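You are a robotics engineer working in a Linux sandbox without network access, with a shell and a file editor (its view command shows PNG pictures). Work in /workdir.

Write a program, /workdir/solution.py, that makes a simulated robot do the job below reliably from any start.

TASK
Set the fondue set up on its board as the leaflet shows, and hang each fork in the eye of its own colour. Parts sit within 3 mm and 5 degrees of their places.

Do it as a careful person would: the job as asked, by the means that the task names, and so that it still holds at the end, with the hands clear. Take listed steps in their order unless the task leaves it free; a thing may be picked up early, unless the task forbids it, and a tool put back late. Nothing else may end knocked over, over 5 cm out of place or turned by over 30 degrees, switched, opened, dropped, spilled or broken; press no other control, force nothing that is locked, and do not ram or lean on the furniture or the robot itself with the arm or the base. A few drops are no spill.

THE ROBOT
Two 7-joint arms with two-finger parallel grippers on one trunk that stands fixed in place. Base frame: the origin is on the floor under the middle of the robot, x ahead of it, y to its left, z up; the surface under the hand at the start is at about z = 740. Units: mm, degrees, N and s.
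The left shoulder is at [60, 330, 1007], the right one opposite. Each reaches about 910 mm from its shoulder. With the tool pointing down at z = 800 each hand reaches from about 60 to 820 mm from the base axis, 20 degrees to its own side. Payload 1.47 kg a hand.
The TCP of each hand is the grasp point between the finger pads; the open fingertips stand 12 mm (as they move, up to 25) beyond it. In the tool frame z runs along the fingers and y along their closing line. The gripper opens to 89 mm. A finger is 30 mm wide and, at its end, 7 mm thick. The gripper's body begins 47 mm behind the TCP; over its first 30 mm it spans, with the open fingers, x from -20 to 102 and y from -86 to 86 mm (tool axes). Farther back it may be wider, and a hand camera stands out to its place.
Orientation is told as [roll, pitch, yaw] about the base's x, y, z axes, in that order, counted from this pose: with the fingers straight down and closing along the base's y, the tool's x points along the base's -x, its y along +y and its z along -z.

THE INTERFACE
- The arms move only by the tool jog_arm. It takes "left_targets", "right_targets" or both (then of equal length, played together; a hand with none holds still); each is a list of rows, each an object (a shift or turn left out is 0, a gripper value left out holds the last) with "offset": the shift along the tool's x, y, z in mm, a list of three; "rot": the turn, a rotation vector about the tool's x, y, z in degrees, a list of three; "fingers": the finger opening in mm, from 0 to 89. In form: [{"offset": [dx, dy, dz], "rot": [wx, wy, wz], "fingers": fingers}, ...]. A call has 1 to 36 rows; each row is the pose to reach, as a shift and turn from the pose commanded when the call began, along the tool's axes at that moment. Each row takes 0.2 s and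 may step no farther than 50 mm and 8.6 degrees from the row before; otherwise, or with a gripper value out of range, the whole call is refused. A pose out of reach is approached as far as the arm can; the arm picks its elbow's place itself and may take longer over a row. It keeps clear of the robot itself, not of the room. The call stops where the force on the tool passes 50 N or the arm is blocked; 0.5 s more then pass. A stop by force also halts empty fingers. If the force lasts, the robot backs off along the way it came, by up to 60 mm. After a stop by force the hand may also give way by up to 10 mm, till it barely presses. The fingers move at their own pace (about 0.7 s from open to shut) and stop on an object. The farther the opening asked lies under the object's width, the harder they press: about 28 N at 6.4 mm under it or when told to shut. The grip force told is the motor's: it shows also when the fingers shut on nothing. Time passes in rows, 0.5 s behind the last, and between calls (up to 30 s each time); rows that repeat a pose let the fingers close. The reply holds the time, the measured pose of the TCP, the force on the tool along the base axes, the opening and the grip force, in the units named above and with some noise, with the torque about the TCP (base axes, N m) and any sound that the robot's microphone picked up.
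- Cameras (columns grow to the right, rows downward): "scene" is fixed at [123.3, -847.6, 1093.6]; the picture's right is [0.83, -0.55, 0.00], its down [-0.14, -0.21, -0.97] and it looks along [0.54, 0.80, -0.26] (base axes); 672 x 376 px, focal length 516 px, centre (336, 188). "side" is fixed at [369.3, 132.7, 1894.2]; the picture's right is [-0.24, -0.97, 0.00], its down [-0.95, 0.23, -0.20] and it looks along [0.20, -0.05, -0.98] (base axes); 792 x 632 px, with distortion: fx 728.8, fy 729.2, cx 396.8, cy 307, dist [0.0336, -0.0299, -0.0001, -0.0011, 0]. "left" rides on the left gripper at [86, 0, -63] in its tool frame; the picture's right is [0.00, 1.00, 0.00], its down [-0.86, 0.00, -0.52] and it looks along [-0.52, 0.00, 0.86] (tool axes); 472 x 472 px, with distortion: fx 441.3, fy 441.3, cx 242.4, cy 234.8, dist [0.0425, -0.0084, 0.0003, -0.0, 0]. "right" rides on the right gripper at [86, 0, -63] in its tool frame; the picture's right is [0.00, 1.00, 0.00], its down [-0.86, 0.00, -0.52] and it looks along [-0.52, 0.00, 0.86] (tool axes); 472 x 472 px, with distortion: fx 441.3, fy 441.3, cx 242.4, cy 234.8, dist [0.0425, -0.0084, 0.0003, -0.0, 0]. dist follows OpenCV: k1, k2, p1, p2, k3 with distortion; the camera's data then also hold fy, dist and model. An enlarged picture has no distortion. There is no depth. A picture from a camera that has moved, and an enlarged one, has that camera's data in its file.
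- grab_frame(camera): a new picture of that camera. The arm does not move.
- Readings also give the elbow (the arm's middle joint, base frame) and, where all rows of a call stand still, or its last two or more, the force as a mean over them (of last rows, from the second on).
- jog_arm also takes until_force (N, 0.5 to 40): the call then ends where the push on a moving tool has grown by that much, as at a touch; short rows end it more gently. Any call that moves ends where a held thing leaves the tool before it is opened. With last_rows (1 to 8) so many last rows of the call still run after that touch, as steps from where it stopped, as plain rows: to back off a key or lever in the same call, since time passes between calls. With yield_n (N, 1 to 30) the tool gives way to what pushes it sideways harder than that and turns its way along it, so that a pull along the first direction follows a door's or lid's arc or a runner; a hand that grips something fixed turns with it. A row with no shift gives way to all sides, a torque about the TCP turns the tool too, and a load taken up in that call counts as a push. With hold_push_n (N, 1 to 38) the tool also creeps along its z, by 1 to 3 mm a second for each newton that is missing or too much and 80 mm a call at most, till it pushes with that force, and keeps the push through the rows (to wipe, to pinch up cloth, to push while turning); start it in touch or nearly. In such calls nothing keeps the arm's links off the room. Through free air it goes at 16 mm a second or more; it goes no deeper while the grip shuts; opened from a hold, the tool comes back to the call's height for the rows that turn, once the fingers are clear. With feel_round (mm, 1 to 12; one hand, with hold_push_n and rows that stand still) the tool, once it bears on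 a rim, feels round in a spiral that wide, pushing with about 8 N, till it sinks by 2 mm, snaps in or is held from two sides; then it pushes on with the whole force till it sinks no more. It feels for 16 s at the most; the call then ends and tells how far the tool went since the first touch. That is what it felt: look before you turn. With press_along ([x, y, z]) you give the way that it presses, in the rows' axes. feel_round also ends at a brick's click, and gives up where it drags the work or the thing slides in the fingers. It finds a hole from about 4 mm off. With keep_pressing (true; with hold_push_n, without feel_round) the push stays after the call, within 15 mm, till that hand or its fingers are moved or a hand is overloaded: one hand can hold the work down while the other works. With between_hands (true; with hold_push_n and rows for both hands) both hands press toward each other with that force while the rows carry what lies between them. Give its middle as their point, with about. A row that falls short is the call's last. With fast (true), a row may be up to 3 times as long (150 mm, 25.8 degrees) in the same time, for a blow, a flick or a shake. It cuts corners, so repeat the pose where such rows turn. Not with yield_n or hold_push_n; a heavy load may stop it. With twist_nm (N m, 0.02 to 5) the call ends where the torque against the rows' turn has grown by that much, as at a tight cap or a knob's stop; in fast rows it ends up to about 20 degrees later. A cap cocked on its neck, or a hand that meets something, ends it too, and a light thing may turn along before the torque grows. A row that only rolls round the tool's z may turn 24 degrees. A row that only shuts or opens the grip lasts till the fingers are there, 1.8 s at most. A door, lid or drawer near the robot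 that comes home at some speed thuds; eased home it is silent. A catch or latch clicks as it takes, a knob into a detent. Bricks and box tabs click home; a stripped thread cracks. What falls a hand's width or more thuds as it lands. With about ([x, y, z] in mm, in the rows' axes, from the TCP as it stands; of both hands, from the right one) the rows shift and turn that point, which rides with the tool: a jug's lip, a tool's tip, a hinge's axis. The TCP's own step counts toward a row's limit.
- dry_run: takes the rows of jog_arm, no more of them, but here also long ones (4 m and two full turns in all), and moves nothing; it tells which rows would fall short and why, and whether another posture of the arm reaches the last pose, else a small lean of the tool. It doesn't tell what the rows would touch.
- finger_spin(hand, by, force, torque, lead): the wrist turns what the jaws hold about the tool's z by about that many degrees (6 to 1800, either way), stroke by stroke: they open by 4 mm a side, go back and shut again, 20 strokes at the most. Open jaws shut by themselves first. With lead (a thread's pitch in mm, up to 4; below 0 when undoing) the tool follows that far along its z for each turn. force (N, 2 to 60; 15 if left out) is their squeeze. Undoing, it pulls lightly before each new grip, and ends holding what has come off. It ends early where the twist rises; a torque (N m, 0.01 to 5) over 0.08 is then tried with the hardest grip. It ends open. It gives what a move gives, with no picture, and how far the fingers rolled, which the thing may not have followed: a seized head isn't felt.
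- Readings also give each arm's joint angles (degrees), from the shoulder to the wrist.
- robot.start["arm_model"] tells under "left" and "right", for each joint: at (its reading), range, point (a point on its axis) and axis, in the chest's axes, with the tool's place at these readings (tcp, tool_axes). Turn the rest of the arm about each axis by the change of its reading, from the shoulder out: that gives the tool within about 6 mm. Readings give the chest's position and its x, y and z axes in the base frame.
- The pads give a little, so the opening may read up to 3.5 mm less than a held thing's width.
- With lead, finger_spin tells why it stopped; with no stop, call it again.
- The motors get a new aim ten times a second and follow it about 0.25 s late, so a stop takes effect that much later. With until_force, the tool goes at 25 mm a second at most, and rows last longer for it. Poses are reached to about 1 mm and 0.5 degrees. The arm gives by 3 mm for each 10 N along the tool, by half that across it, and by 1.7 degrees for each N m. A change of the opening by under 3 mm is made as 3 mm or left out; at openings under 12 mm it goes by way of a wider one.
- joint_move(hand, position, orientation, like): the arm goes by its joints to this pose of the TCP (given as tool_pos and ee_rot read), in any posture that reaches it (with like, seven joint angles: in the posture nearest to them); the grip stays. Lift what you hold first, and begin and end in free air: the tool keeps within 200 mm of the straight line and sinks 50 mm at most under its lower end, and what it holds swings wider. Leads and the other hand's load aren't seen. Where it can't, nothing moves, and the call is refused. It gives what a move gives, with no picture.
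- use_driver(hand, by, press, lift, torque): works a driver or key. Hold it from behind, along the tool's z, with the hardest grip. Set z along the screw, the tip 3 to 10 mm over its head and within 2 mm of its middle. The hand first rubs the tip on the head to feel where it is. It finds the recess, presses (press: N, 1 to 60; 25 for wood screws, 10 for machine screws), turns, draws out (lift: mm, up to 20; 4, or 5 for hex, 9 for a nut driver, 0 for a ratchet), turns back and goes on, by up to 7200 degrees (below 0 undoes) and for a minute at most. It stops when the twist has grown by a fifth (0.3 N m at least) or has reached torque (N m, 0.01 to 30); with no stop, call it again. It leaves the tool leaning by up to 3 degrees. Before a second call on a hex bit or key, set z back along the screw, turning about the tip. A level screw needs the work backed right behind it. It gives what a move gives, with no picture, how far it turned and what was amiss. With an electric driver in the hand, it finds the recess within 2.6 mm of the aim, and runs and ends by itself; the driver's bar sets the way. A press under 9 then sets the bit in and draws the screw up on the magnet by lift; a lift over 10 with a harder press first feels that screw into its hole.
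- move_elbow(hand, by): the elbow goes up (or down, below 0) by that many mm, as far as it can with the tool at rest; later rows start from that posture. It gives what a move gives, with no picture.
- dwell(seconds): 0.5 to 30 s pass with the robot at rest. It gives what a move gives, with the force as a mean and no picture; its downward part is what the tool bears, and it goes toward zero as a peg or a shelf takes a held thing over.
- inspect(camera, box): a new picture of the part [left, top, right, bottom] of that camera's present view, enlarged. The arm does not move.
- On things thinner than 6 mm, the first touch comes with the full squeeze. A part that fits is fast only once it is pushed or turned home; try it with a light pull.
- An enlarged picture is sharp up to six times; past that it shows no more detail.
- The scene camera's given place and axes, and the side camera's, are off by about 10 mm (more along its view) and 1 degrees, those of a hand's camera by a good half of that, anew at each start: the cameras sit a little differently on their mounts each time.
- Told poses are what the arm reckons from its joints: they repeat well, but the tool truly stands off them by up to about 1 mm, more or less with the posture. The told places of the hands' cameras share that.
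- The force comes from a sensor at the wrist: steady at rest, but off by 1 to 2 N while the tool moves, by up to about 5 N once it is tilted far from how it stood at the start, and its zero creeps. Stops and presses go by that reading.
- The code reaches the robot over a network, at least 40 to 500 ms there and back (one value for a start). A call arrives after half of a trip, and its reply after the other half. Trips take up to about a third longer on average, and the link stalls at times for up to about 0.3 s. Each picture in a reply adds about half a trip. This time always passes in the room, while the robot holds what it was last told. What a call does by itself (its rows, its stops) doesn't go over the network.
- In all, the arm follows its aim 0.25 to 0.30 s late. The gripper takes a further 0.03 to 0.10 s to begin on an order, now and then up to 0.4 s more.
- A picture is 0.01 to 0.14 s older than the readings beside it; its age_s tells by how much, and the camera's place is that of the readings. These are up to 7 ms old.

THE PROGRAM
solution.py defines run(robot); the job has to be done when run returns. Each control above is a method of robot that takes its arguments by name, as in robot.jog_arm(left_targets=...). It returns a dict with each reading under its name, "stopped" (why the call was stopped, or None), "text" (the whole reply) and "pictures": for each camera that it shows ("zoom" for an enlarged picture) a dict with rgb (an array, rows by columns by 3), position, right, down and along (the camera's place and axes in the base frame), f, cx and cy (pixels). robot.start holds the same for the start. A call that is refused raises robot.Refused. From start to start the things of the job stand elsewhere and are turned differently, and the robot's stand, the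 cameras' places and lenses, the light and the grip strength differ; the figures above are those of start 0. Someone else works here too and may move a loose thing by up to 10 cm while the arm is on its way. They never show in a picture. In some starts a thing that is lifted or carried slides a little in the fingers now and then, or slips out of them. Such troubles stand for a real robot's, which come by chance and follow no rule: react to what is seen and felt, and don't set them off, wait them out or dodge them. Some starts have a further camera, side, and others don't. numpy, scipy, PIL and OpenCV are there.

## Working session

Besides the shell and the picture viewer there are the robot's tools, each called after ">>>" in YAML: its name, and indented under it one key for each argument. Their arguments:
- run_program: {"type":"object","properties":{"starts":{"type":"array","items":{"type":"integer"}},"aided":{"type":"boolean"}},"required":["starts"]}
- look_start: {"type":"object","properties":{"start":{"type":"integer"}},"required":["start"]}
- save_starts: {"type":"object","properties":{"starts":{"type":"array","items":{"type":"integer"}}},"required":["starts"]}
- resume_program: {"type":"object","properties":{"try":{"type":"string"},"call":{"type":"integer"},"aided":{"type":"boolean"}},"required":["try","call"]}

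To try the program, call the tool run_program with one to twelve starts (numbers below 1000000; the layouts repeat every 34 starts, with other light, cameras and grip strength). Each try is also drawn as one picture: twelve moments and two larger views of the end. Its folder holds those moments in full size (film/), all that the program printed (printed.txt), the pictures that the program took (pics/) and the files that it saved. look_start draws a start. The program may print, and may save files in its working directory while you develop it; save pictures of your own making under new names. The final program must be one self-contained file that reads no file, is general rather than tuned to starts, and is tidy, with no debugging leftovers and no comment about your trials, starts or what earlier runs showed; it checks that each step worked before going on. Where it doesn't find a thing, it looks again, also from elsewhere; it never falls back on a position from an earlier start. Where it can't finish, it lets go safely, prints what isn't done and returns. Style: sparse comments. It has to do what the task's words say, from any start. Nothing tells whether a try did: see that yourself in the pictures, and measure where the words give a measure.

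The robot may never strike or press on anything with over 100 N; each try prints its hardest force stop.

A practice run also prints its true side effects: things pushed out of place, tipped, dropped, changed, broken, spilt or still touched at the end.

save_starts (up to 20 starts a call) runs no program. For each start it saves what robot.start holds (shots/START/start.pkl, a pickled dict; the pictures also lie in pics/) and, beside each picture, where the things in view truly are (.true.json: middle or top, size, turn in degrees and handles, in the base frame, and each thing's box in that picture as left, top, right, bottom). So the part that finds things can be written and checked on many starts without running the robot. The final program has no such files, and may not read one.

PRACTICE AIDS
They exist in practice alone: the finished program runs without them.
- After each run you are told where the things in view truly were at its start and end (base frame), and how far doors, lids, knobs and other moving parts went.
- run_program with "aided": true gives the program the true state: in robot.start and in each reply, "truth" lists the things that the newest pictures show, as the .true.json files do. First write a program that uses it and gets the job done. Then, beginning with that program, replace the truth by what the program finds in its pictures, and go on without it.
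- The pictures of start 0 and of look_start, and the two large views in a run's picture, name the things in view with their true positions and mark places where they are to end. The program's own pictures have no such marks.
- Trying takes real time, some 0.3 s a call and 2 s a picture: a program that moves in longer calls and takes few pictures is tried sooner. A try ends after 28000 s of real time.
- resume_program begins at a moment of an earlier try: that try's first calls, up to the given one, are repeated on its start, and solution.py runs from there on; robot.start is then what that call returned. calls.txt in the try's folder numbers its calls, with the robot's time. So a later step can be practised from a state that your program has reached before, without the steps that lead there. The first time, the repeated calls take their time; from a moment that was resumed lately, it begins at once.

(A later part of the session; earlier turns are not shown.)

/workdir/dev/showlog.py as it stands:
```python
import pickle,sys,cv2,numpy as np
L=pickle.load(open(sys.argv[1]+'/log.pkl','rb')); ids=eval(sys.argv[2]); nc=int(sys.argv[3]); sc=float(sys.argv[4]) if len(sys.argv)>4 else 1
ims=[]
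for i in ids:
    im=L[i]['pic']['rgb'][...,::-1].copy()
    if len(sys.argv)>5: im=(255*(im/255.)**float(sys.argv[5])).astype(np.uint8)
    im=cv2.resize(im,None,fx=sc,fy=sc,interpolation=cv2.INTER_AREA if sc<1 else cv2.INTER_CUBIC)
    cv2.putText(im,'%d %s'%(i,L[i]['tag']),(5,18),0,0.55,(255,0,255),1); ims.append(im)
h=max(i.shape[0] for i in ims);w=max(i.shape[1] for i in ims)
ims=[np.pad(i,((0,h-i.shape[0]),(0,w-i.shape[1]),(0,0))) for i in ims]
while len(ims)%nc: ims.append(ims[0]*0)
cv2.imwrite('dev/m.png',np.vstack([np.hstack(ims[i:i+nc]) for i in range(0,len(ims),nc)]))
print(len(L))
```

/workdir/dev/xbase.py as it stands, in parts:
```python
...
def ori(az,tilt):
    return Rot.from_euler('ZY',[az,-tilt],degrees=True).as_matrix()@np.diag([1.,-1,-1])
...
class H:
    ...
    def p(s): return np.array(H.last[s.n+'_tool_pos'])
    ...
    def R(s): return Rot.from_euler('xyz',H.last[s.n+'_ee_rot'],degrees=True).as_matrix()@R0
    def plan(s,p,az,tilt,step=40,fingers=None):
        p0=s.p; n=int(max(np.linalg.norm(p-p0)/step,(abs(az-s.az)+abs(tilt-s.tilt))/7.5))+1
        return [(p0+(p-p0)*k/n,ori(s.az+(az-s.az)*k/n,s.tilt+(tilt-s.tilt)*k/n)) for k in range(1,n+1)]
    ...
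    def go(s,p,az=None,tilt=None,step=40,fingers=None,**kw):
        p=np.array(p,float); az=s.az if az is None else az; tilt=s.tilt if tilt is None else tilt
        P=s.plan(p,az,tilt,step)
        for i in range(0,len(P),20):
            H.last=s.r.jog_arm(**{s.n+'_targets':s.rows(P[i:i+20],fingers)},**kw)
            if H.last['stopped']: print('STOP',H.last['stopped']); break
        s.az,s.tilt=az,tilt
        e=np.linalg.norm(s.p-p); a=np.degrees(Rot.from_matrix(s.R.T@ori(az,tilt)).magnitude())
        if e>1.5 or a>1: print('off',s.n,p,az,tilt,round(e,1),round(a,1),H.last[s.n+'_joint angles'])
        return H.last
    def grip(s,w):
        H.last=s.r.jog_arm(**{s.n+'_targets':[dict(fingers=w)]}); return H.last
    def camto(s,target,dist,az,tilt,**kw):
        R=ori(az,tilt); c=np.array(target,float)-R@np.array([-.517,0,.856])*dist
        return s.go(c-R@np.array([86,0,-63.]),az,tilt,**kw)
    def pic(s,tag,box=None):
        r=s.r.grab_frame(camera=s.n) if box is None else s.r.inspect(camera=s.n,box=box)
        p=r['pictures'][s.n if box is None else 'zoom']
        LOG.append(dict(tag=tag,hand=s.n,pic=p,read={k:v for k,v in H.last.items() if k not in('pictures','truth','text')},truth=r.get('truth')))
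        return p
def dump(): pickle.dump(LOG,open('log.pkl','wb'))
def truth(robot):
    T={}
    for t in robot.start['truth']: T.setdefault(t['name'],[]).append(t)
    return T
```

View /workdir/dev/m.png

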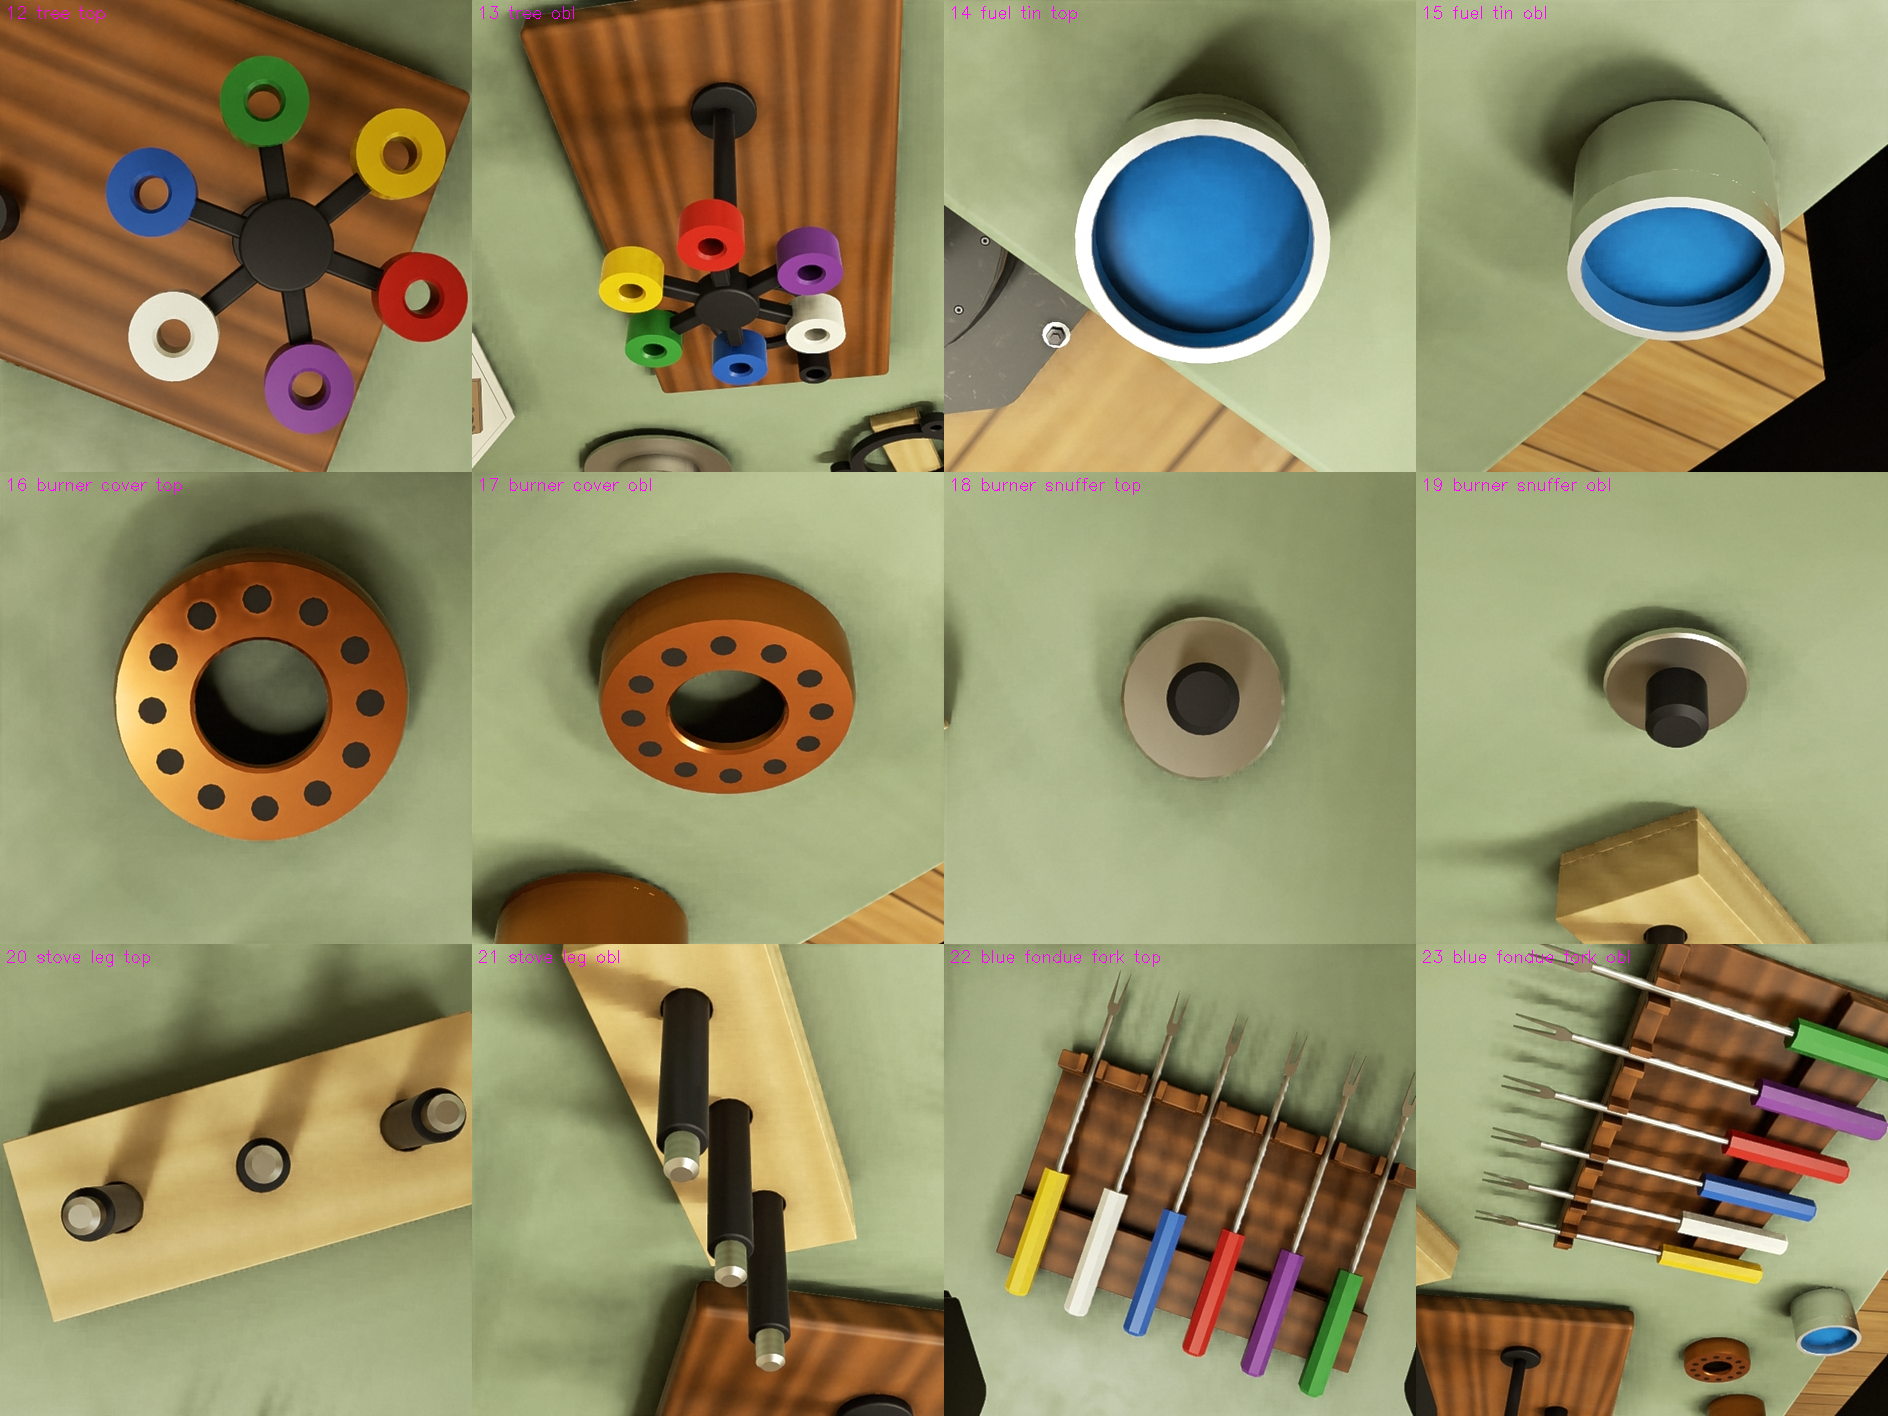

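```bash
cd /workdir; python3 -c "
import pickle,numpy as np
from scipy.spatial.transform import Rotation as Rot
np.set_printoptions(precision=2,suppress=True,linewidth=150)
L=pickle.load(open('runs/005_start1/log.pkl','rb'))
for l in L[:24:2]:
    h=l['hand'];p=l['pic'];R=Rot.from_euler('xyz',l['read'][h+'_ee_rot'],degrees=True).as_matrix()@np.diag([-1,1,-1.])
    print(h,R.T@(p['position']-l['read'][h+'_tool_pos']),R.T@p['along']*100,R.T@p['right']*100,p['f'],p['cx'],p['cy'],l['read'][h+'_contact_force'])
import json
for i in (0,5,9,34-1):
    s=pickle.load(open(f'shots/{i}/start.pkl','rb'))
    for h in('left','right'): print({k:v for k,v in s['pictures'][h].items() if k in('f','cx','cy','dist')}, s['pictures'][h]['position']-s[h+'_tool_pos'])
"
python3 - <<'E'
import pickle,numpy as np,cv2
ims=[]
for i in range(0,34,3):
    s=pickle.load(open(f'/workdir/shots/{i}/start.pkl','rb'))
    ims.append(np.vstack([s['pictures'][h]['rgb'][...,::-1] for h in ('left','right')]))
ims=[cv2.resize(i,None,fx=.66,fy=.66,interpolation=cv2.INTER_AREA) for i in ims]
cv2.imwrite('/workdir/dev/m.png',np.vstack([np.hstack(ims[:6]),np.hstack(ims[6:])]))
E
```

```text
left [ 85.77   0.76 -63.14] [-51.71  -0.04  85.59] [ -0.05 100.     0.01] 441.3 242.4 234.8 [0.1, 0.3, 0.7]
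left [ 85.19   0.19 -63.49] [-51.79   0.08  85.54] [  0.1  100.    -0.02] 595.6 244.4 234.4 [-0.2, -0.1, 0.9]
left [ 85.28   1.25 -63.29] [-51.71   0.13  85.59] [ -0.03 100.    -0.17] 595.6 244.4 234.4 [0.0, -0.3, 0.8]
left [ 85.79   0.74 -63.36] [-51.71   0.08  85.59] [  0.16 100.01   0.  ] 595.6 244.4 234.4 [0.0, 0.2, 0.4]
left [ 86.18   0.6  -63.13] [-51.55   0.18  85.69] [  0.12 100.    -0.15] 595.6 244.4 234.4 [-0.2, 0.6, 0.4]
left [ 85.16   0.87 -62.93] [-51.73   0.09  85.58] [  0.09 100.    -0.04] 595.6 244.4 234.4 [-0.5, 0.5, 0.8]
right [ 85.73   0.28 -62.47] [-51.67   0.01  85.62] [  0.15 100.     0.07] 804.1 247.5 233.8 [0.8, 0.8, -0.5]
right [ 85.31  -0.04 -62.33] [-51.77  -0.08  85.56] [ -0.01 100.     0.09] 1043.7 250.9 233.1 [0.2, 0.8, -0.1]
right [ 85.59   0.22 -62.79] [-51.65  -0.05  85.63] [ -0.06 100.     0.02] 1043.7 250.9 233.1 [0.3, 0.8, -0.2]
right [ 85.1    1.4  -62.46] [-51.64   0.1   85.63] [ -0.14 100.    -0.2 ] 1043.7 250.9 233.1 [0.4, 0.4, 0.5]
right [ 85.54   0.38 -62.7 ] [-51.66   0.08  85.62] [ -0.02 100.    -0.12] 1043.7 250.9 233.1 [1.0, 1.1, -0.1]
right [ 85.48   0.56 -62.2 ] [-51.77   0.01  85.56] [ -0.08 100.    -0.06] 525.0 243.4 234.6 [0.3, 0.6, 0.1]
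{'f': 441.3, 'cx': 242.4, 'cy': 234.8, 'dist': array([ 0.04, -0.01,  0.  , -0.  ,  0.  ])} [-87.4  -0.1  62.9]
{'f': 441.3, 'cx': 242.4, 'cy': 234.8, 'dist': array([ 0.04, -0.01,  0.  , -0.  ,  0.  ])} [-86.4   0.1  62.1]
{'f': 441.3, 'cx': 242.4, 'cy': 234.8, 'dist': array([ 0.04, -0.01,  0.  , -0.  ,  0.  ])} [-85.3   0.3  62.8]
{'f': 441.3, 'cx': 242.4, 'cy': 234.8, 'dist': array([ 0.04, -0.01,  0.  , -0.  ,  0.  ])} [-86.    0.   61.8]
{'f': 441.3, 'cx': 242.4, 'cy': 234.8, 'dist': array([ 0.04, -0.01,  0.  , -0.  ,  0.  ])} [-86.9  -0.9  62.9]
{'f': 441.3, 'cx': 242.4, 'cy': 234.8, 'dist': array([ 0.04, -0.01,  0.  , -0.  ,  0.  ])} [-86.4  -0.1  62.2]
{'f': 441.3, 'cx': 242.4, 'cy': 234.8, 'dist': array([ 0.04, -0.01,  0.  , -0.  ,  0.  ])} [-85.2   0.5  63.2]
{'f': 441.3, 'cx': 242.4, 'cy': 234.8, 'dist': array([ 0.04, -0.01,  0.  , -0.  ,  0.  ])} [-86.2   0.4  62.3]
```

View /workdir/dev/m.png

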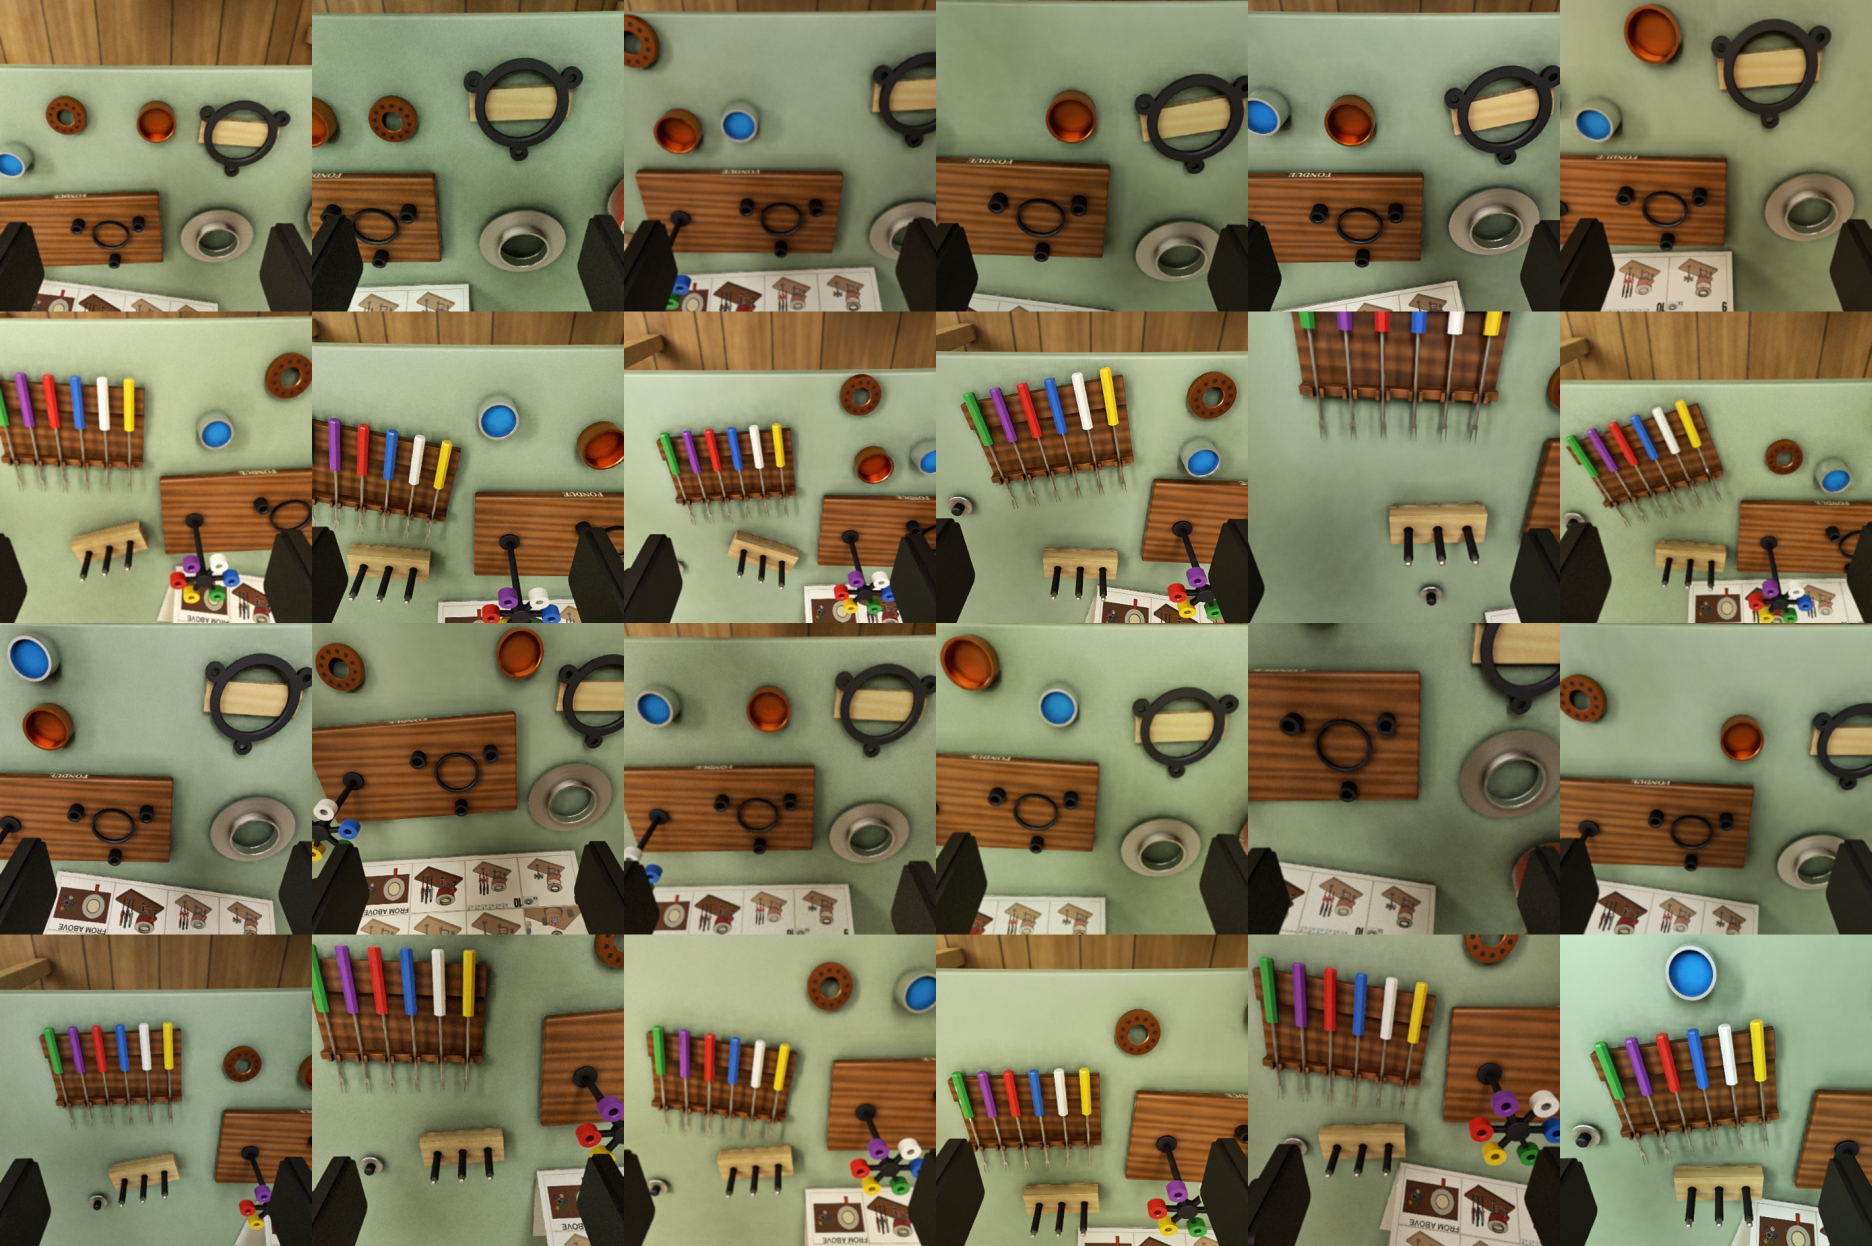

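```bash
cd /workdir; python3 - <<'E'
s=open('dev/xbase.py').read()
s=s.replace("        P=s.plan(p,az,tilt,step)\n","        P=s.plan(p,az,tilt,step)\n        if not kw: P=P+[P[-1]]*3\n")
open('dev/xbase.py','w').write(s)
E
cat > dev/x2.py <<'E'
def run(robot):
    L=H(robot,'left'); R=H(robot,'right'); T=truth(robot)
    c=lambda n,i=0: np.array(T[n][i]['centre'])
    try:
        R.go([400,-450,1080],0,31)
        L.go([400,400,1080],0,31)
        b=c('fondue board')
        for h,sg in((L,1),(R,-1)):
            h.go([450,200*sg,1050],0,31)
            for tgt,d,az,t in (([0,70,760],220,0,31),([0,70,760],330,0,31),([0,70,760],260,70,5),([0,70,760],260,-70,5),([0,0,790],400,-20*sg,55),([0,-90,885],170,-20*sg,31),([0,-90,885],200,-80*sg,0),([0,-90,885],230,40*sg,10),([0,-90,885],230,-45*sg,65)):
                h.go([h.p[0],h.p[1],max(h.p[2],980)])
                R_=ori(az,t); cc=np.array([b[0],b[1],0])+tgt-R_@np.array([-.517,0,.856])*d-R_@np.array([86,0,-63.])
                h.go([cc[0],cc[1],max(cc[2],980)],az,t); h.go(cc)
                h.pic('cal',[36,36,436,436] if tgt[2]<800 else [76,76,396,396])
            h.go([h.p[0],h.p[1],1050])
            h.go([400,420*sg,1080],0,31)
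        # gripper pictures
        R.go([450,-120,1100],0,0)
        L.camto([450,-120,1150],330,-90,115)
        for w in (89,12):
            R.grip(w); L.pic('gside %d'%w,[0,0,472,472]); L.pic('gside %d'%w,[156,220,316,380])
        R.go([450,-120,1100],-90,0)
        for w in (89,58,12,0):
            R.grip(w); L.pic('gback %d'%w,[0,0,472,472]); L.pic('gback %d'%w,[136,200,336,400])
        L.go([400,420,1080],0,31)
        R.go([500,-560,900],0,0)
        for w in (89,75,60,47,30,16,12,0):
            R.grip(w); R.pic('own %d'%w)
        for tilt in (0,30):
          for w in (89,75,60,47,30,12,0):
            R.go([500,-560,775],0,tilt,fingers=w); R.grip(w)
            f0=np.array(H.last['right_contact_force'])
            r=R.go([500,-560,745],step=1.6,until_force=3)
            d=robot.dwell(seconds=0.5); H.last=d
            print(tilt,w,r['right_tool_pos'],np.round(np.array(r['right_contact_force'])-f0,1),d['right_tool_pos'],np.round(np.array(d['right_contact_force'])-f0,1),d['right_finger_gap'],d['right_finger_force'])
        R.go([500,-560,900],0,10,fingers=89)
        p=c('green fondue fork')
        R.camto(p+[70,-10,0],110,-10,31); R.pic('tines',[136,136,336,336])
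        R.go(R.p+[0,0,80])
        R.camto(p,220,-10,31); R.pic('fork',[36,36,436,436])
        R.camto(p,300,78,75); R.pic('fork side',[76,76,396,396])
    finally: dump()
E
cat dev/xbase.py dev/x2.py > solution.py
```

```text
(no output)
```

>>> run_program:
  starts: [1]
  aided: true

```text
start 1: the program crashed; ended at 193 s after 114 calls; force stops 0; side effects: none; picture: runs/006_start1/film.png
truly, at the start (base frame, mm): fondue board middle [547.0, 43.0, 812.0], turned -92.0 degrees; stove leg middle [618.0, -180.0, 785.0], turned -63.0 degrees; stove leg middle [636.0, -216.0, 785.0], turned -63.0 degrees; stove leg middle [654.0, -252.0, 785.0], turned -63.0 degrees; burner bowl middle [338.0, 67.0, 753.0], turned 159.0 degrees; fuel tin middle [316.0, -130.0, 756.0], turned 5.0 degrees; burner cover middle [380.0, -40.0, 747.0], turned 74.0 degrees; burner snuffer middle [648.0, -346.0, 752.0], turned 32.0 degrees; stove ring middle [457.0, 346.0, 756.0], turned -77.0 degrees; fondue pot middle [575.0, 557.0, 775.0], turned -168.0 degrees; splash guard middle [677.0, 342.0, 753.0], turned -12.0 degrees; red fondue fork middle [451.0, -312.0, 761.0], turned -102.0 degrees; yellow fondue fork middle [473.0, -212.0, 761.0], turned -102.0 degrees; green fondue fork middle [437.0, -378.0, 761.0], turned -102.0 degrees; blue fondue fork middle [459.0, -279.0, 761.0], turned -102.0 degrees; white fondue fork middle [466.0, -245.0, 761.0], turned -102.0 degrees
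truly, at the end (base frame, mm): fondue board middle [547.0, 43.0, 812.0], turned -92.0 degrees; stove leg middle [618.0, -180.0, 785.0], turned -63.0 degrees; stove leg middle [636.0, -216.0, 785.0], turned -63.0 degrees; stove leg middle [654.0, -252.0, 785.0], turned -63.0 degrees; burner bowl middle [338.0, 67.0, 753.0], turned 159.0 degrees; fuel tin middle [316.0, -130.0, 756.0], turned 5.0 degrees; burner cover middle [380.0, -40.0, 747.0], turned 74.0 degrees; burner snuffer middle [648.0, -346.0, 752.0], turned 32.0 degrees; stove ring middle [457.0, 346.0, 756.0], turned -77.0 degrees; fondue pot middle [575.0, 557.0, 775.0], turned -168.0 degrees; splash guard middle [677.0, 342.0, 753.0], turned -12.0 degrees; red fondue fork middle [451.0, -312.0, 761.0], turned -102.0 degrees; yellow fondue fork middle [473.0, -212.0, 761.0], turned -102.0 degrees; green fondue fork middle [437.0, -378.0, 761.0], turned -102.0 degrees; blue fondue fork middle [459.0, -279.0, 761.0], turned -102.0 degrees; white fondue fork middle [466.0, -245.0, 761.0], turned -102.0 degrees
off right [ 450. -120. 1100.] 0 0 33.9 3.4 [-110.9, -37.1, 98.1, 73.6, -143.0, -94.8, 175.5]
off right [ 450. -120. 1100.] -90 0 34.5 89.4 [-110.6, -37.1, 97.7, 74.0, -142.9, -94.6, 175.8]
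Traceback (most recent call last):
  File "solution.py", line 76, in run
    R.go([500,-560,900],0,0)
    ~~~~^^^^^^^^^^^^^^^^^^^^
  File "solution.py", line 30, in go
    H.last=s.r.jog_arm(**{s.n+'_targets':s.rows(P[i:i+20],fingers)},**kw)
           ~~~~~~~~~~~^^^^^^^^^^^^^^^^^^^^^^^^^^^^^^^^^^^^^^^^^^^^^^^^^^^
Refused: row 1 steps farther than a row can; nothing moved
```

```bash
cd /workdir; python3 -c "
import pickle,numpy as np
from scipy.spatial.transform import Rotation as Rot
np.set_printoptions(precision=2,suppress=True,linewidth=170)
L=pickle.load(open('runs/006_start1/log.pkl','rb'))
for l in L[:19]:
    h=l['hand'];p=l['pic'];R=Rot.from_euler('xyz',l['read'][h+'_ee_rot'],degrees=True).as_matrix()@np.diag([-1,1,-1.])
    print(h,R.T@(p['position']-l['read'][h+'_tool_pos']),(R.T@p['along']*100)[:2],l['read'][h+'_tool_pos'],l['read'][h+'_joint angles'])
print(L[-1]['read']['left_joint angles'])
"; python3 dev/showlog.py runs/006_start1 "range(18,30,1)" 4
```

```text
left [ 85.16   0.88 -63.28] [-51.67   0.07] [506.6, 113.2, 881.9] [-64.1, -11.5, 91.4, 143.6, -20.5, 9.3, 49.4]
left [ 85.62   0.6  -63.49] [-51.7    0.07] [506.8, 113.5, 991.4] [-22.0, -18.9, 50.1, 137.0, -2.1, 27.7, 31.7]
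left [ 85.44  -0.52 -63.01] [-51.72   0.11] [558.8, 144.8, 923.0] [-29.1, 24.9, 59.2, 105.4, -28.8, 64.9, 110.8]
left [ 86.33   0.54 -63.02] [-51.63   0.08] [558.5, 80.7, 923.4] [-35.6, 47.5, 80.7, 101.1, -47.6, 71.3, -13.9]
left [ 86.22   0.8  -63.25] [-51.74   0.08] [397.5, 97.4, 1049.1] [-109.5, 49.2, 150.7, 157.8, -82.5, 37.3, 78.3]
left [ 85.93   0.67 -63.13] [-51.7    0.08] [508.2, -33.4, 956.7] [-85.9, -8.7, 125.6, 124.4, -10.6, 21.9, 30.6]
left [ 86.87   0.81 -62.9 ] [-51.69   0.01] [550.2, -64.2, 993.1] [-119.0, -36.7, 144.6, 67.4, 20.6, 81.7, -51.9]
left [ 85.31   0.14 -63.04] [-51.7  -0. ] [554.5, -41.3, 1022.7] [-102.3, -40.5, 119.6, 70.7, 25.6, 82.3, 63.6]
left [ 86.13   1.14 -63.  ] [-51.68   0.05] [471.8, 28.9, 972.0] [-36.2, 5.3, 63.0, 156.3, -21.0, -43.6, 2.9]
right [ 85.88   0.22 -62.73] [-51.64   0.1 ] [506.0, 112.7, 881.8] [21.2, 29.1, 34.1, 104.0, -60.2, 45.9, 91.0]
right [ 85.8    0.19 -62.48] [-51.67  -0.01] [506.3, 113.5, 991.4] [19.1, 21.1, 38.5, 97.7, -47.5, 55.5, 78.1]
right [ 85.8    0.07 -62.22] [-51.85   0.06] [558.7, 144.6, 923.7] [18.2, 53.0, 48.1, 59.7, -36.3, 76.0, -11.3]
right [ 86.24  -0.31 -62.16] [-51.61   0.08] [558.6, 80.3, 923.0] [25.0, 42.3, 26.2, 67.0, -22.3, 77.1, 120.9]
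right [ 85.35   0.1  -62.4 ] [-51.79   0.03] [397.0, -11.6, 1049.0] [21.1, -30.9, 21.6, 150.6, -53.6, 11.7, 73.4]
right [ 85.67   0.2  -62.66] [-51.75   0.1 ] [508.3, -61.0, 956.8] [38.1, -5.0, -7.0, 136.6, -19.6, 18.7, 27.8]
right [ 85.53  -0.22 -62.45] [-51.73   0.08] [550.4, -30.6, 993.3] [38.9, 19.9, -9.1, 87.1, 3.1, 73.3, -50.3]
right [ 86.02   0.28 -62.18] [-51.74   0.12] [554.0, -52.7, 1022.1] [54.3, 15.9, -25.0, 90.8, -2.9, 71.1, 71.1]
right [ 85.08  -0.05 -63.16] [-51.71   0.04] [471.0, -122.6, 971.1] [91.6, -47.8, -78.1, 143.6, -161.2, 5.6, 109.8]
left [ 85.35   0.42 -62.6 ] [-51.65   0.02] [449.8, 114.9, 1133.6] [-27.8, 35.8, 34.0, 121.0, -86.4, -94.8, 27.7]
[-27.8, 35.8, 34.0, 121.0, -86.4, -94.8, 27.7]
30
```

View /workdir/dev/m.png

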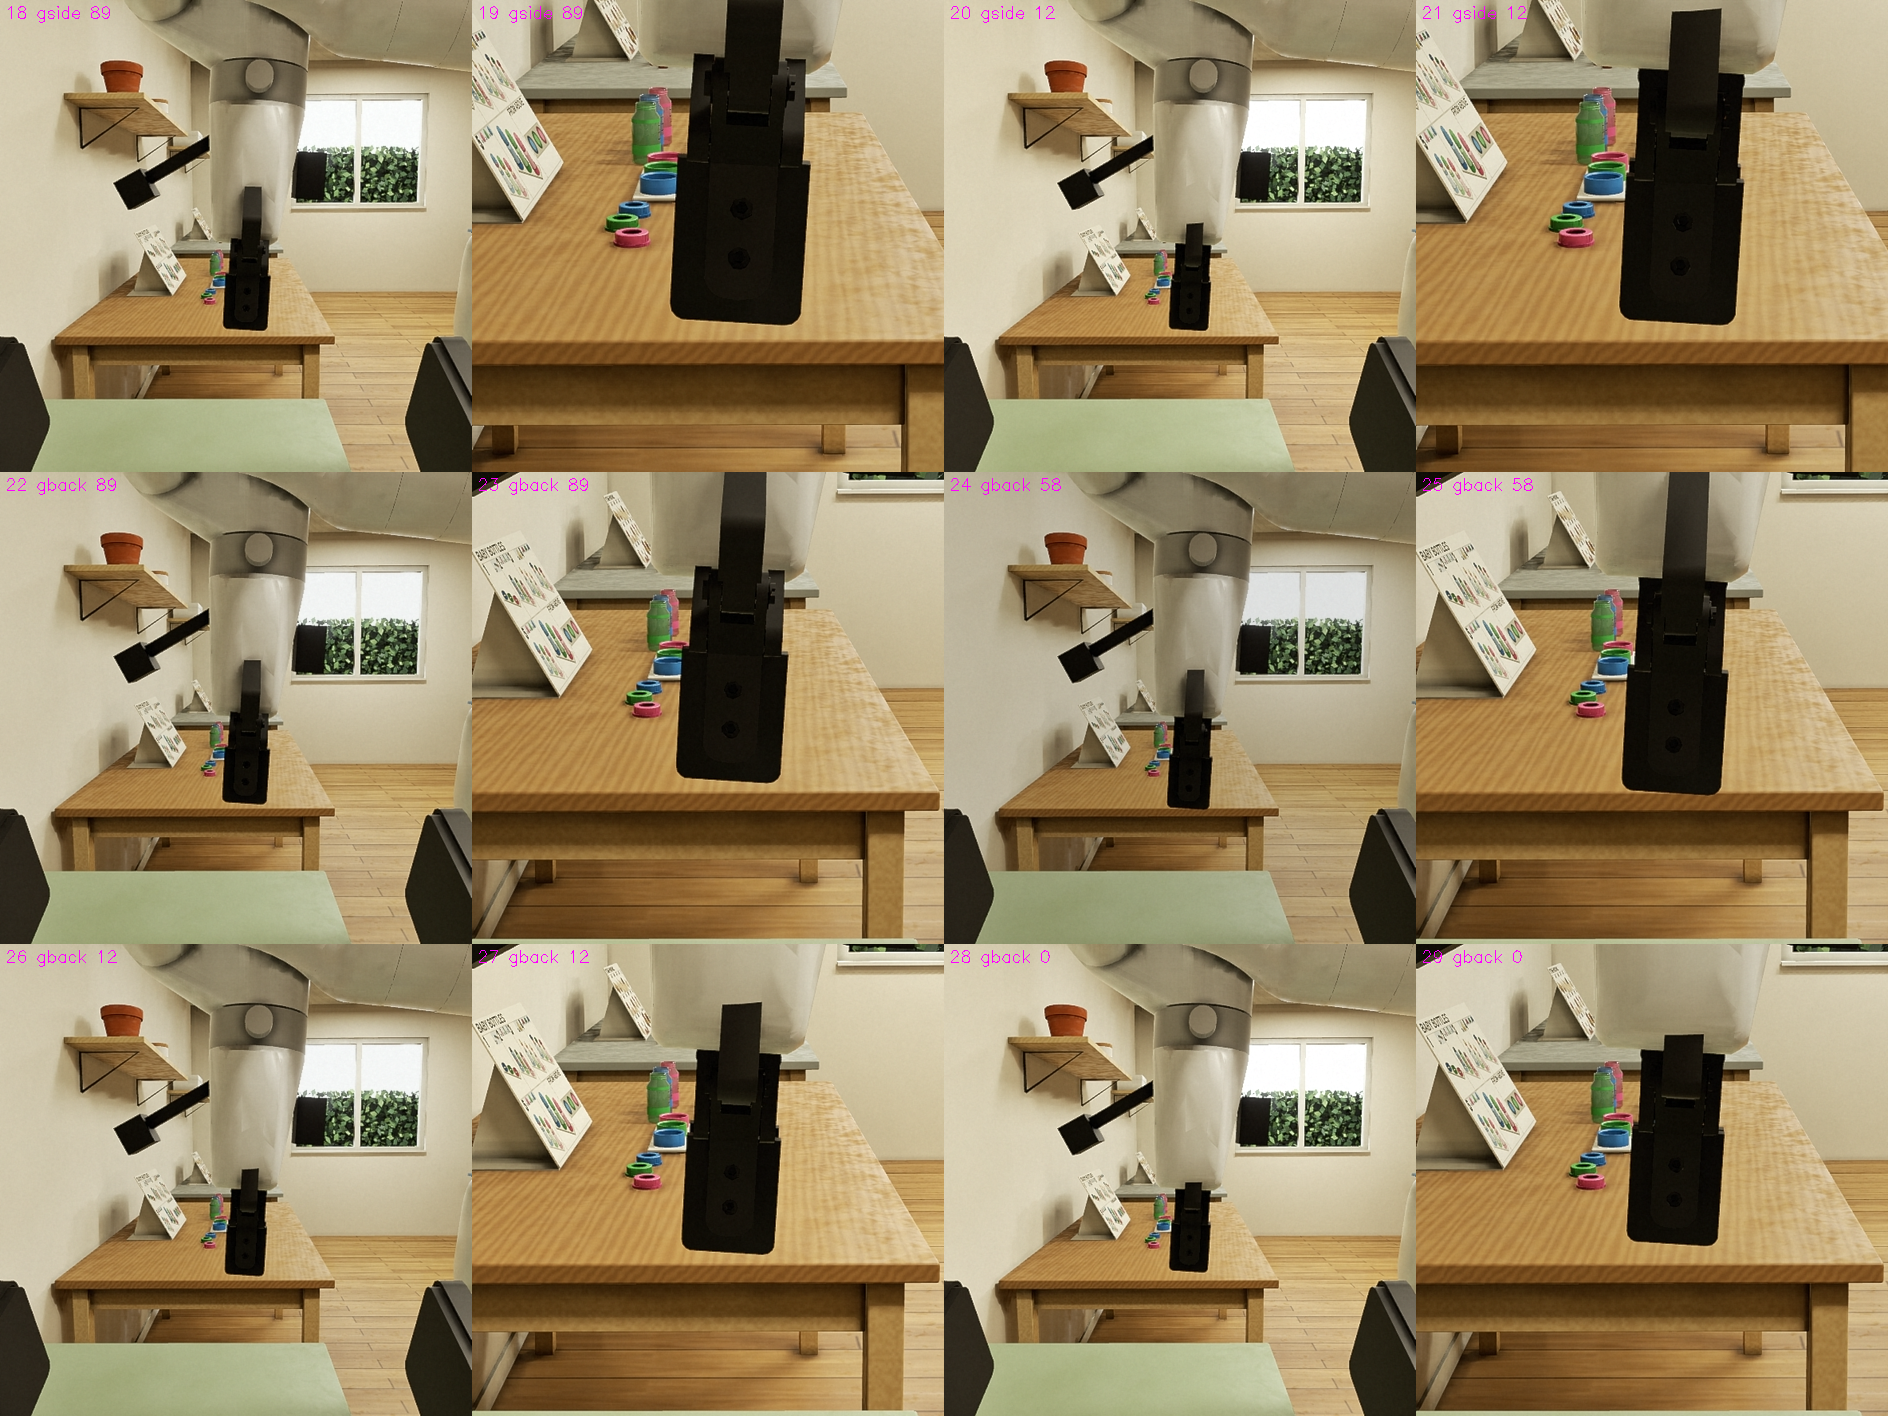

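```bash
cd /workdir; cat > dev/x3.py <<'E'
def run(robot):
    L=H(robot,'left'); R=H(robot,'right'); T=truth(robot)
    c=lambda n,i=0: np.array(T[n][i]['centre'])
    M=[]
    def mv(h,*a,**k):
        a0=(h.p,h.az,h.tilt,H.last[h.n+'_joint angles']); h.go(*a,**k); M.append((h.n,a0,(h.p,h.az,h.tilt,H.last[h.n+'_joint angles'])))
    try:
        mv(R,[450,-450,1080],0,10)
        mv(L,[450,400,1080],0,10)
        R.go([500,-560,900],0,0)
        for w in (89,75,60,47,30,16,12,0):
            R.grip(w); R.pic('own %d'%w)
        for tilt in (0,30):
          for w in (89,75,60,47,30,12,0):
            R.go([500,-560,780],0,tilt,fingers=w); R.grip(w)
            f0=np.array(H.last['right_contact_force'])
            r=R.go([500,-560,748],step=1.7,until_force=3)
            d=robot.dwell(seconds=0.5); H.last=d
            print(tilt,w,r['right_tool_pos'],np.round(np.array(r['right_contact_force'])-f0,1),d['right_tool_pos'][2],np.round(np.array(d['right_contact_force'])-f0,1),d['right_finger_gap'],d['right_finger_force'])
        print(r['stopped'])
        R.go([500,-560,900],0,10,fingers=89)
        p=c('green fondue fork')
        R.camto(p+[70,-14,0],150,-10,20); R.pic('tines',[166,166,306,306])
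        R.go(R.p+[0,0,80])
        R.camto(p,220,-10,20); R.pic('fork',[36,36,436,436])
        R.camto(p,250,-102,-25); R.pic('fork side',[56,56,416,416])
        R.go([450,-450,1080],0,10)
        rng=np.random.default_rng(1)
        for i in range(14):
            mv(R,[rng.uniform(400,650),rng.uniform(-500,50),rng.uniform(980,1080)],rng.uniform(-60,90),rng.uniform(-20,25))
        mv(R,[450,-450,1080],0,10)
        for i in range(10):
            mv(L,[rng.uniform(400,650),rng.uniform(-50,500),rng.uniform(980,1080)],rng.uniform(-90,60),rng.uniform(-20,25))
        mv(L,[450,400,1080],0,10)
        for like in ([0,-20,0,110,0,60,0],[40,-20,-40,110,-10,60,0],[-40,-20,40,110,10,60,0]):
            t=H.last['time_s']
            H.last=robot.joint_move(hand='left',position=[450,400,1080],orientation=[0,10,180],like=like)
            print(H.last['time_s']-t,H.last['left_joint angles'],L.p,H.last['left_ee_rot'],H.last['stopped'])
            for k in range(2):
                L.go(L.p); print('   ',H.last['left_joint angles'])
        t=H.last['time_s']
        H.last=robot.joint_move(hand='left',position=[550,100,1000],orientation=[0,10,150],like=[30,0,0,110,0,60,0])
        print(H.last['time_s']-t,H.last['left_joint angles'],L.p,H.last['left_ee_rot'],H.last['stopped'])
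        R.go([450,-100,1100],0,0)
        L.az,L.tilt=-30,10
        L.go([500,250,1100],-90,10)
        L.camto([450,-100,1130],260,-90,85); 
        R.go([450,-100,1100],-90,0)
        for w in (89,58,12):
            R.grip(w); L.pic('gback %d'%w,[86,86,386,386])
    finally: dump(); pickle.dump(M,open('moves.pkl','wb'))
E
cat dev/xbase.py dev/x3.py > solution.py
```

```text
(no output)
```

>>> run_program:
  starts: [1]
  aided: true

```text
start 1: the program ran to its end; ended at 265 s after 135 calls; force stops 0; side effects: none; picture: runs/007_start1/film.png
truly, at the start (base frame, mm): fondue board middle [547.0, 43.0, 812.0], turned -92.0 degrees; stove leg middle [618.0, -180.0, 785.0], turned -63.0 degrees; stove leg middle [636.0, -216.0, 785.0], turned -63.0 degrees; stove leg middle [654.0, -252.0, 785.0], turned -63.0 degrees; burner bowl middle [338.0, 67.0, 753.0], turned 159.0 degrees; fuel tin middle [316.0, -130.0, 756.0], turned 5.0 degrees; burner cover middle [380.0, -40.0, 747.0], turned 74.0 degrees; burner snuffer middle [648.0, -346.0, 752.0], turned 32.0 degrees; stove ring middle [457.0, 346.0, 756.0], turned -77.0 degrees; fondue pot middle [575.0, 557.0, 775.0], turned -168.0 degrees; splash guard middle [677.0, 342.0, 753.0], turned -12.0 degrees; red fondue fork middle [451.0, -312.0, 761.0], turned -102.0 degrees; yellow fondue fork middle [473.0, -212.0, 761.0], turned -102.0 degrees; green fondue fork middle [437.0, -378.0, 761.0], turned -102.0 degrees; blue fondue fork middle [459.0, -279.0, 761.0], turned -102.0 degrees; white fondue fork middle [466.0, -245.0, 761.0], turned -102.0 degrees
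truly, at the end (base frame, mm): fondue board middle [547.0, 43.0, 812.0], turned -92.0 degrees; stove leg middle [618.0, -180.0, 785.0], turned -63.0 degrees; stove leg middle [636.0, -216.0, 785.0], turned -63.0 degrees; stove leg middle [654.0, -252.0, 785.0], turned -63.0 degrees; burner bowl middle [338.0, 67.0, 753.0], turned 159.0 degrees; fuel tin middle [316.0, -130.0, 756.0], turned 5.0 degrees; burner cover middle [380.0, -40.0, 747.0], turned 74.0 degrees; burner snuffer middle [648.0, -346.0, 752.0], turned 32.0 degrees; stove ring middle [457.0, 346.0, 756.0], turned -77.0 degrees; fondue pot middle [575.0, 557.0, 775.0], turned -168.0 degrees; splash guard middle [677.0, 342.0, 753.0], turned -12.0 degrees; red fondue fork middle [451.0, -312.0, 761.0], turned -102.0 degrees; yellow fondue fork middle [473.0, -212.0, 761.0], turned -102.0 degrees; green fondue fork middle [437.0, -378.0, 761.0], turned -102.0 degrees; blue fondue fork middle [459.0, -279.0, 761.0], turned -102.0 degrees; white fondue fork middle [466.0, -245.0, 761.0], turned -102.0 degrees
w's line, as far along as the tool got
off right [ 500. -560.  748.] 0 30 19.6 0.3 [-13.6, 20.6, -12.2, 132.4, 92.8, 16.3, -112.8]
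30 47 [499.6, -559.7, 767.6] [-0.2  0.5  0.2] 767.6 [-0.1  0.5  0.4] 46.8 0.0
STOP stopped in row 8 (right hand): the force on the tool changed by as much as was asked; the commanded pose now lies on the row's line, as far along as the tool got
off right [ 500. -560.  748.] 0 30 20.8 0.0 [-13.4, 20.3, -12.2, 132.5, 92.0, 15.9, -111.9]
30 30 [500.0, -559.5, 768.8] [ 0.1 -0.2  0.5] 768.8 [ 0.1 -0.1  0.2] 29.6 0.1
STOP stopped in row 9 (right hand): the force on the tool changed by as much as was asked; the commanded pose now lies on the row's line, as far along as the tool got
off right [ 500. -560.  748.] 0 30 21.0 0.0 [-13.5, 20.5, -12.2, 132.3, 91.6, 16.0, -111.6]
30 12 [500.9, -560.4, 769.0] [ 0.  -0.1  0.4] 769.0 [ 0.2 -0.1  0.2] 11.6 0.2
STOP stopped in row 9 (right hand): the force on the tool changed by as much as was asked; the commanded pose now lies on the row's line, as far along as the tool got
off right [ 500. -560.  748.] 0 30 20.4 0.0 [-13.6, 20.4, -12.2, 132.5, 92.0, 16.0, -112.0]
30 0 [499.4, -560.3, 768.4] [-0.4  0.1  0.3] 768.4 [-0.3  0.   0.2] 0.0 21.9
stopped in row 9 (right hand): the force on the tool changed by as much as was asked; the commanded pose now lies on the row's line, as far along as the tool got
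off right [527.95540618  22.75503298 994.41596127] 82.29741707058659 -5.967584659528155 1.7 0.3 [36.5, 26.9, 2.7, 75.6, -5.1, 82.1, -42.3]
off right [ 468.51209715 -496.09949427 1044.57208956] 47.986407526303964 17.600614742512334 1.9 0.4 [42.6, -26.9, -61.5, 118.3, -8.1, 68.0, -63.3]
off left [ 450.  400. 1080.] 0 10 1.7 0.6 [11.7, -25.2, -18.1, 123.8, -7.4, 70.6, -3.9]
1.3999999999999773 [-12.9, -24.2, 1.4, 124.7, 2.7, 69.6, -12.1] [ 450.   399.9 1079.8] [-0.1, 10.1, -179.8] None
    [-12.7, -24.2, 1.2, 124.6, 2.6, 69.7, -12.6]
    [-12.7, -23.9, 1.1, 124.4, 2.9, 70.0, -12.3]
1.8000000000000114 [31.6, -30.1, -33.0, 124.0, -17.1, 72.2, 4.9] [ 450.   400.2 1080.2] [-0.2, 10.0, -179.8] None
    [31.7, -30.0, -33.3, 123.7, -16.6, 72.4, 4.1]
    [31.7, -30.0, -33.3, 123.7, -16.6, 72.4, 4.1]
2.1999999999999886 [-36.3, -25.9, 19.8, 124.3, 12.5, 71.1, -20.9] [ 449.9  400.  1080. ] [0.2, 10.0, 179.9] None
    [-36.2, -26.0, 19.7, 124.3, 12.4, 71.1, -20.9]
    [-36.4, -26.0, 20.3, 124.2, 11.8, 71.0, -19.9]
2.1000000000000227 [26.1, 5.1, -1.4, 108.3, 1.5, 56.6, -6.1] [550.   99.8 999.9] [0.2, 10.1, 150.0] None
```

```bash
cd /workdir; grep -v -e STOP -e '^off' runs/007_start1/printed.txt | head -14; python3 dev/showlog.py runs/007_start1 "[0,2,3,4,6,7,8,9,10,11,12,13]" 4
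```

```text
0 89 [499.8, -559.8, 752.6] [-0.1  0.4  0.7] 752.6 [0.  0.5 0.4] 88.8 0.2
0 75 [500.6, -560.4, 757.3] [-0.1  0.3  0.4] 757.3 [0.  0.2 0.2] 74.8 0.5
0 60 [499.9, -560.3, 761.0] [0.3 0.1 0.4] 761.0 [0.  0.  0.2] 59.6 0.1
0 47 [499.4, -559.9, 763.3] [-0.1  0.   0.3] 763.3 [-0.3  0.   0.3] 46.8 0.0
0 30 [500.0, -560.1, 764.6] [-0.4  0.4  0.5] 764.6 [-0.1  0.4  0.2] 30.0 0.1
0 12 [500.1, -560.0, 765.1] [0.  0.2 0.8] 765.1 [-0.1  0.1  0.5] 12.0 0.0
0 0 [499.8, -560.1, 764.2] [0.2 0.3 0.4] 764.2 [ 0.1 -0.1  0.3] 0.0 20.9
30 89 [500.0, -560.5, 758.3] [-0.2 -0.2  0.7] 758.3 [-0.3 -0.2  0.6] 88.8 0.2
30 75 [500.6, -559.8, 762.4] [-0.5 -0.1  0.6] 762.4 [-0.5  0.   0.5] 74.8 0.1
30 60 [499.3, -560.5, 765.6] [-0.2  0.1  0.6] 765.6 [-0.2  0.2  0.4] 59.6 0.1
30 47 [499.6, -559.7, 767.6] [-0.2  0.5  0.2] 767.6 [-0.1  0.5  0.4] 46.8 0.0
30 30 [500.0, -559.5, 768.8] [ 0.1 -0.2  0.5] 768.8 [ 0.1 -0.1  0.2] 29.6 0.1
30 12 [500.9, -560.4, 769.0] [ 0.  -0.1  0.4] 769.0 [ 0.2 -0.1  0.2] 11.6 0.2
30 0 [499.4, -560.3, 768.4] [-0.4  0.1  0.3] 768.4 [-0.3  0.   0.2] 0.0 21.9
14
```

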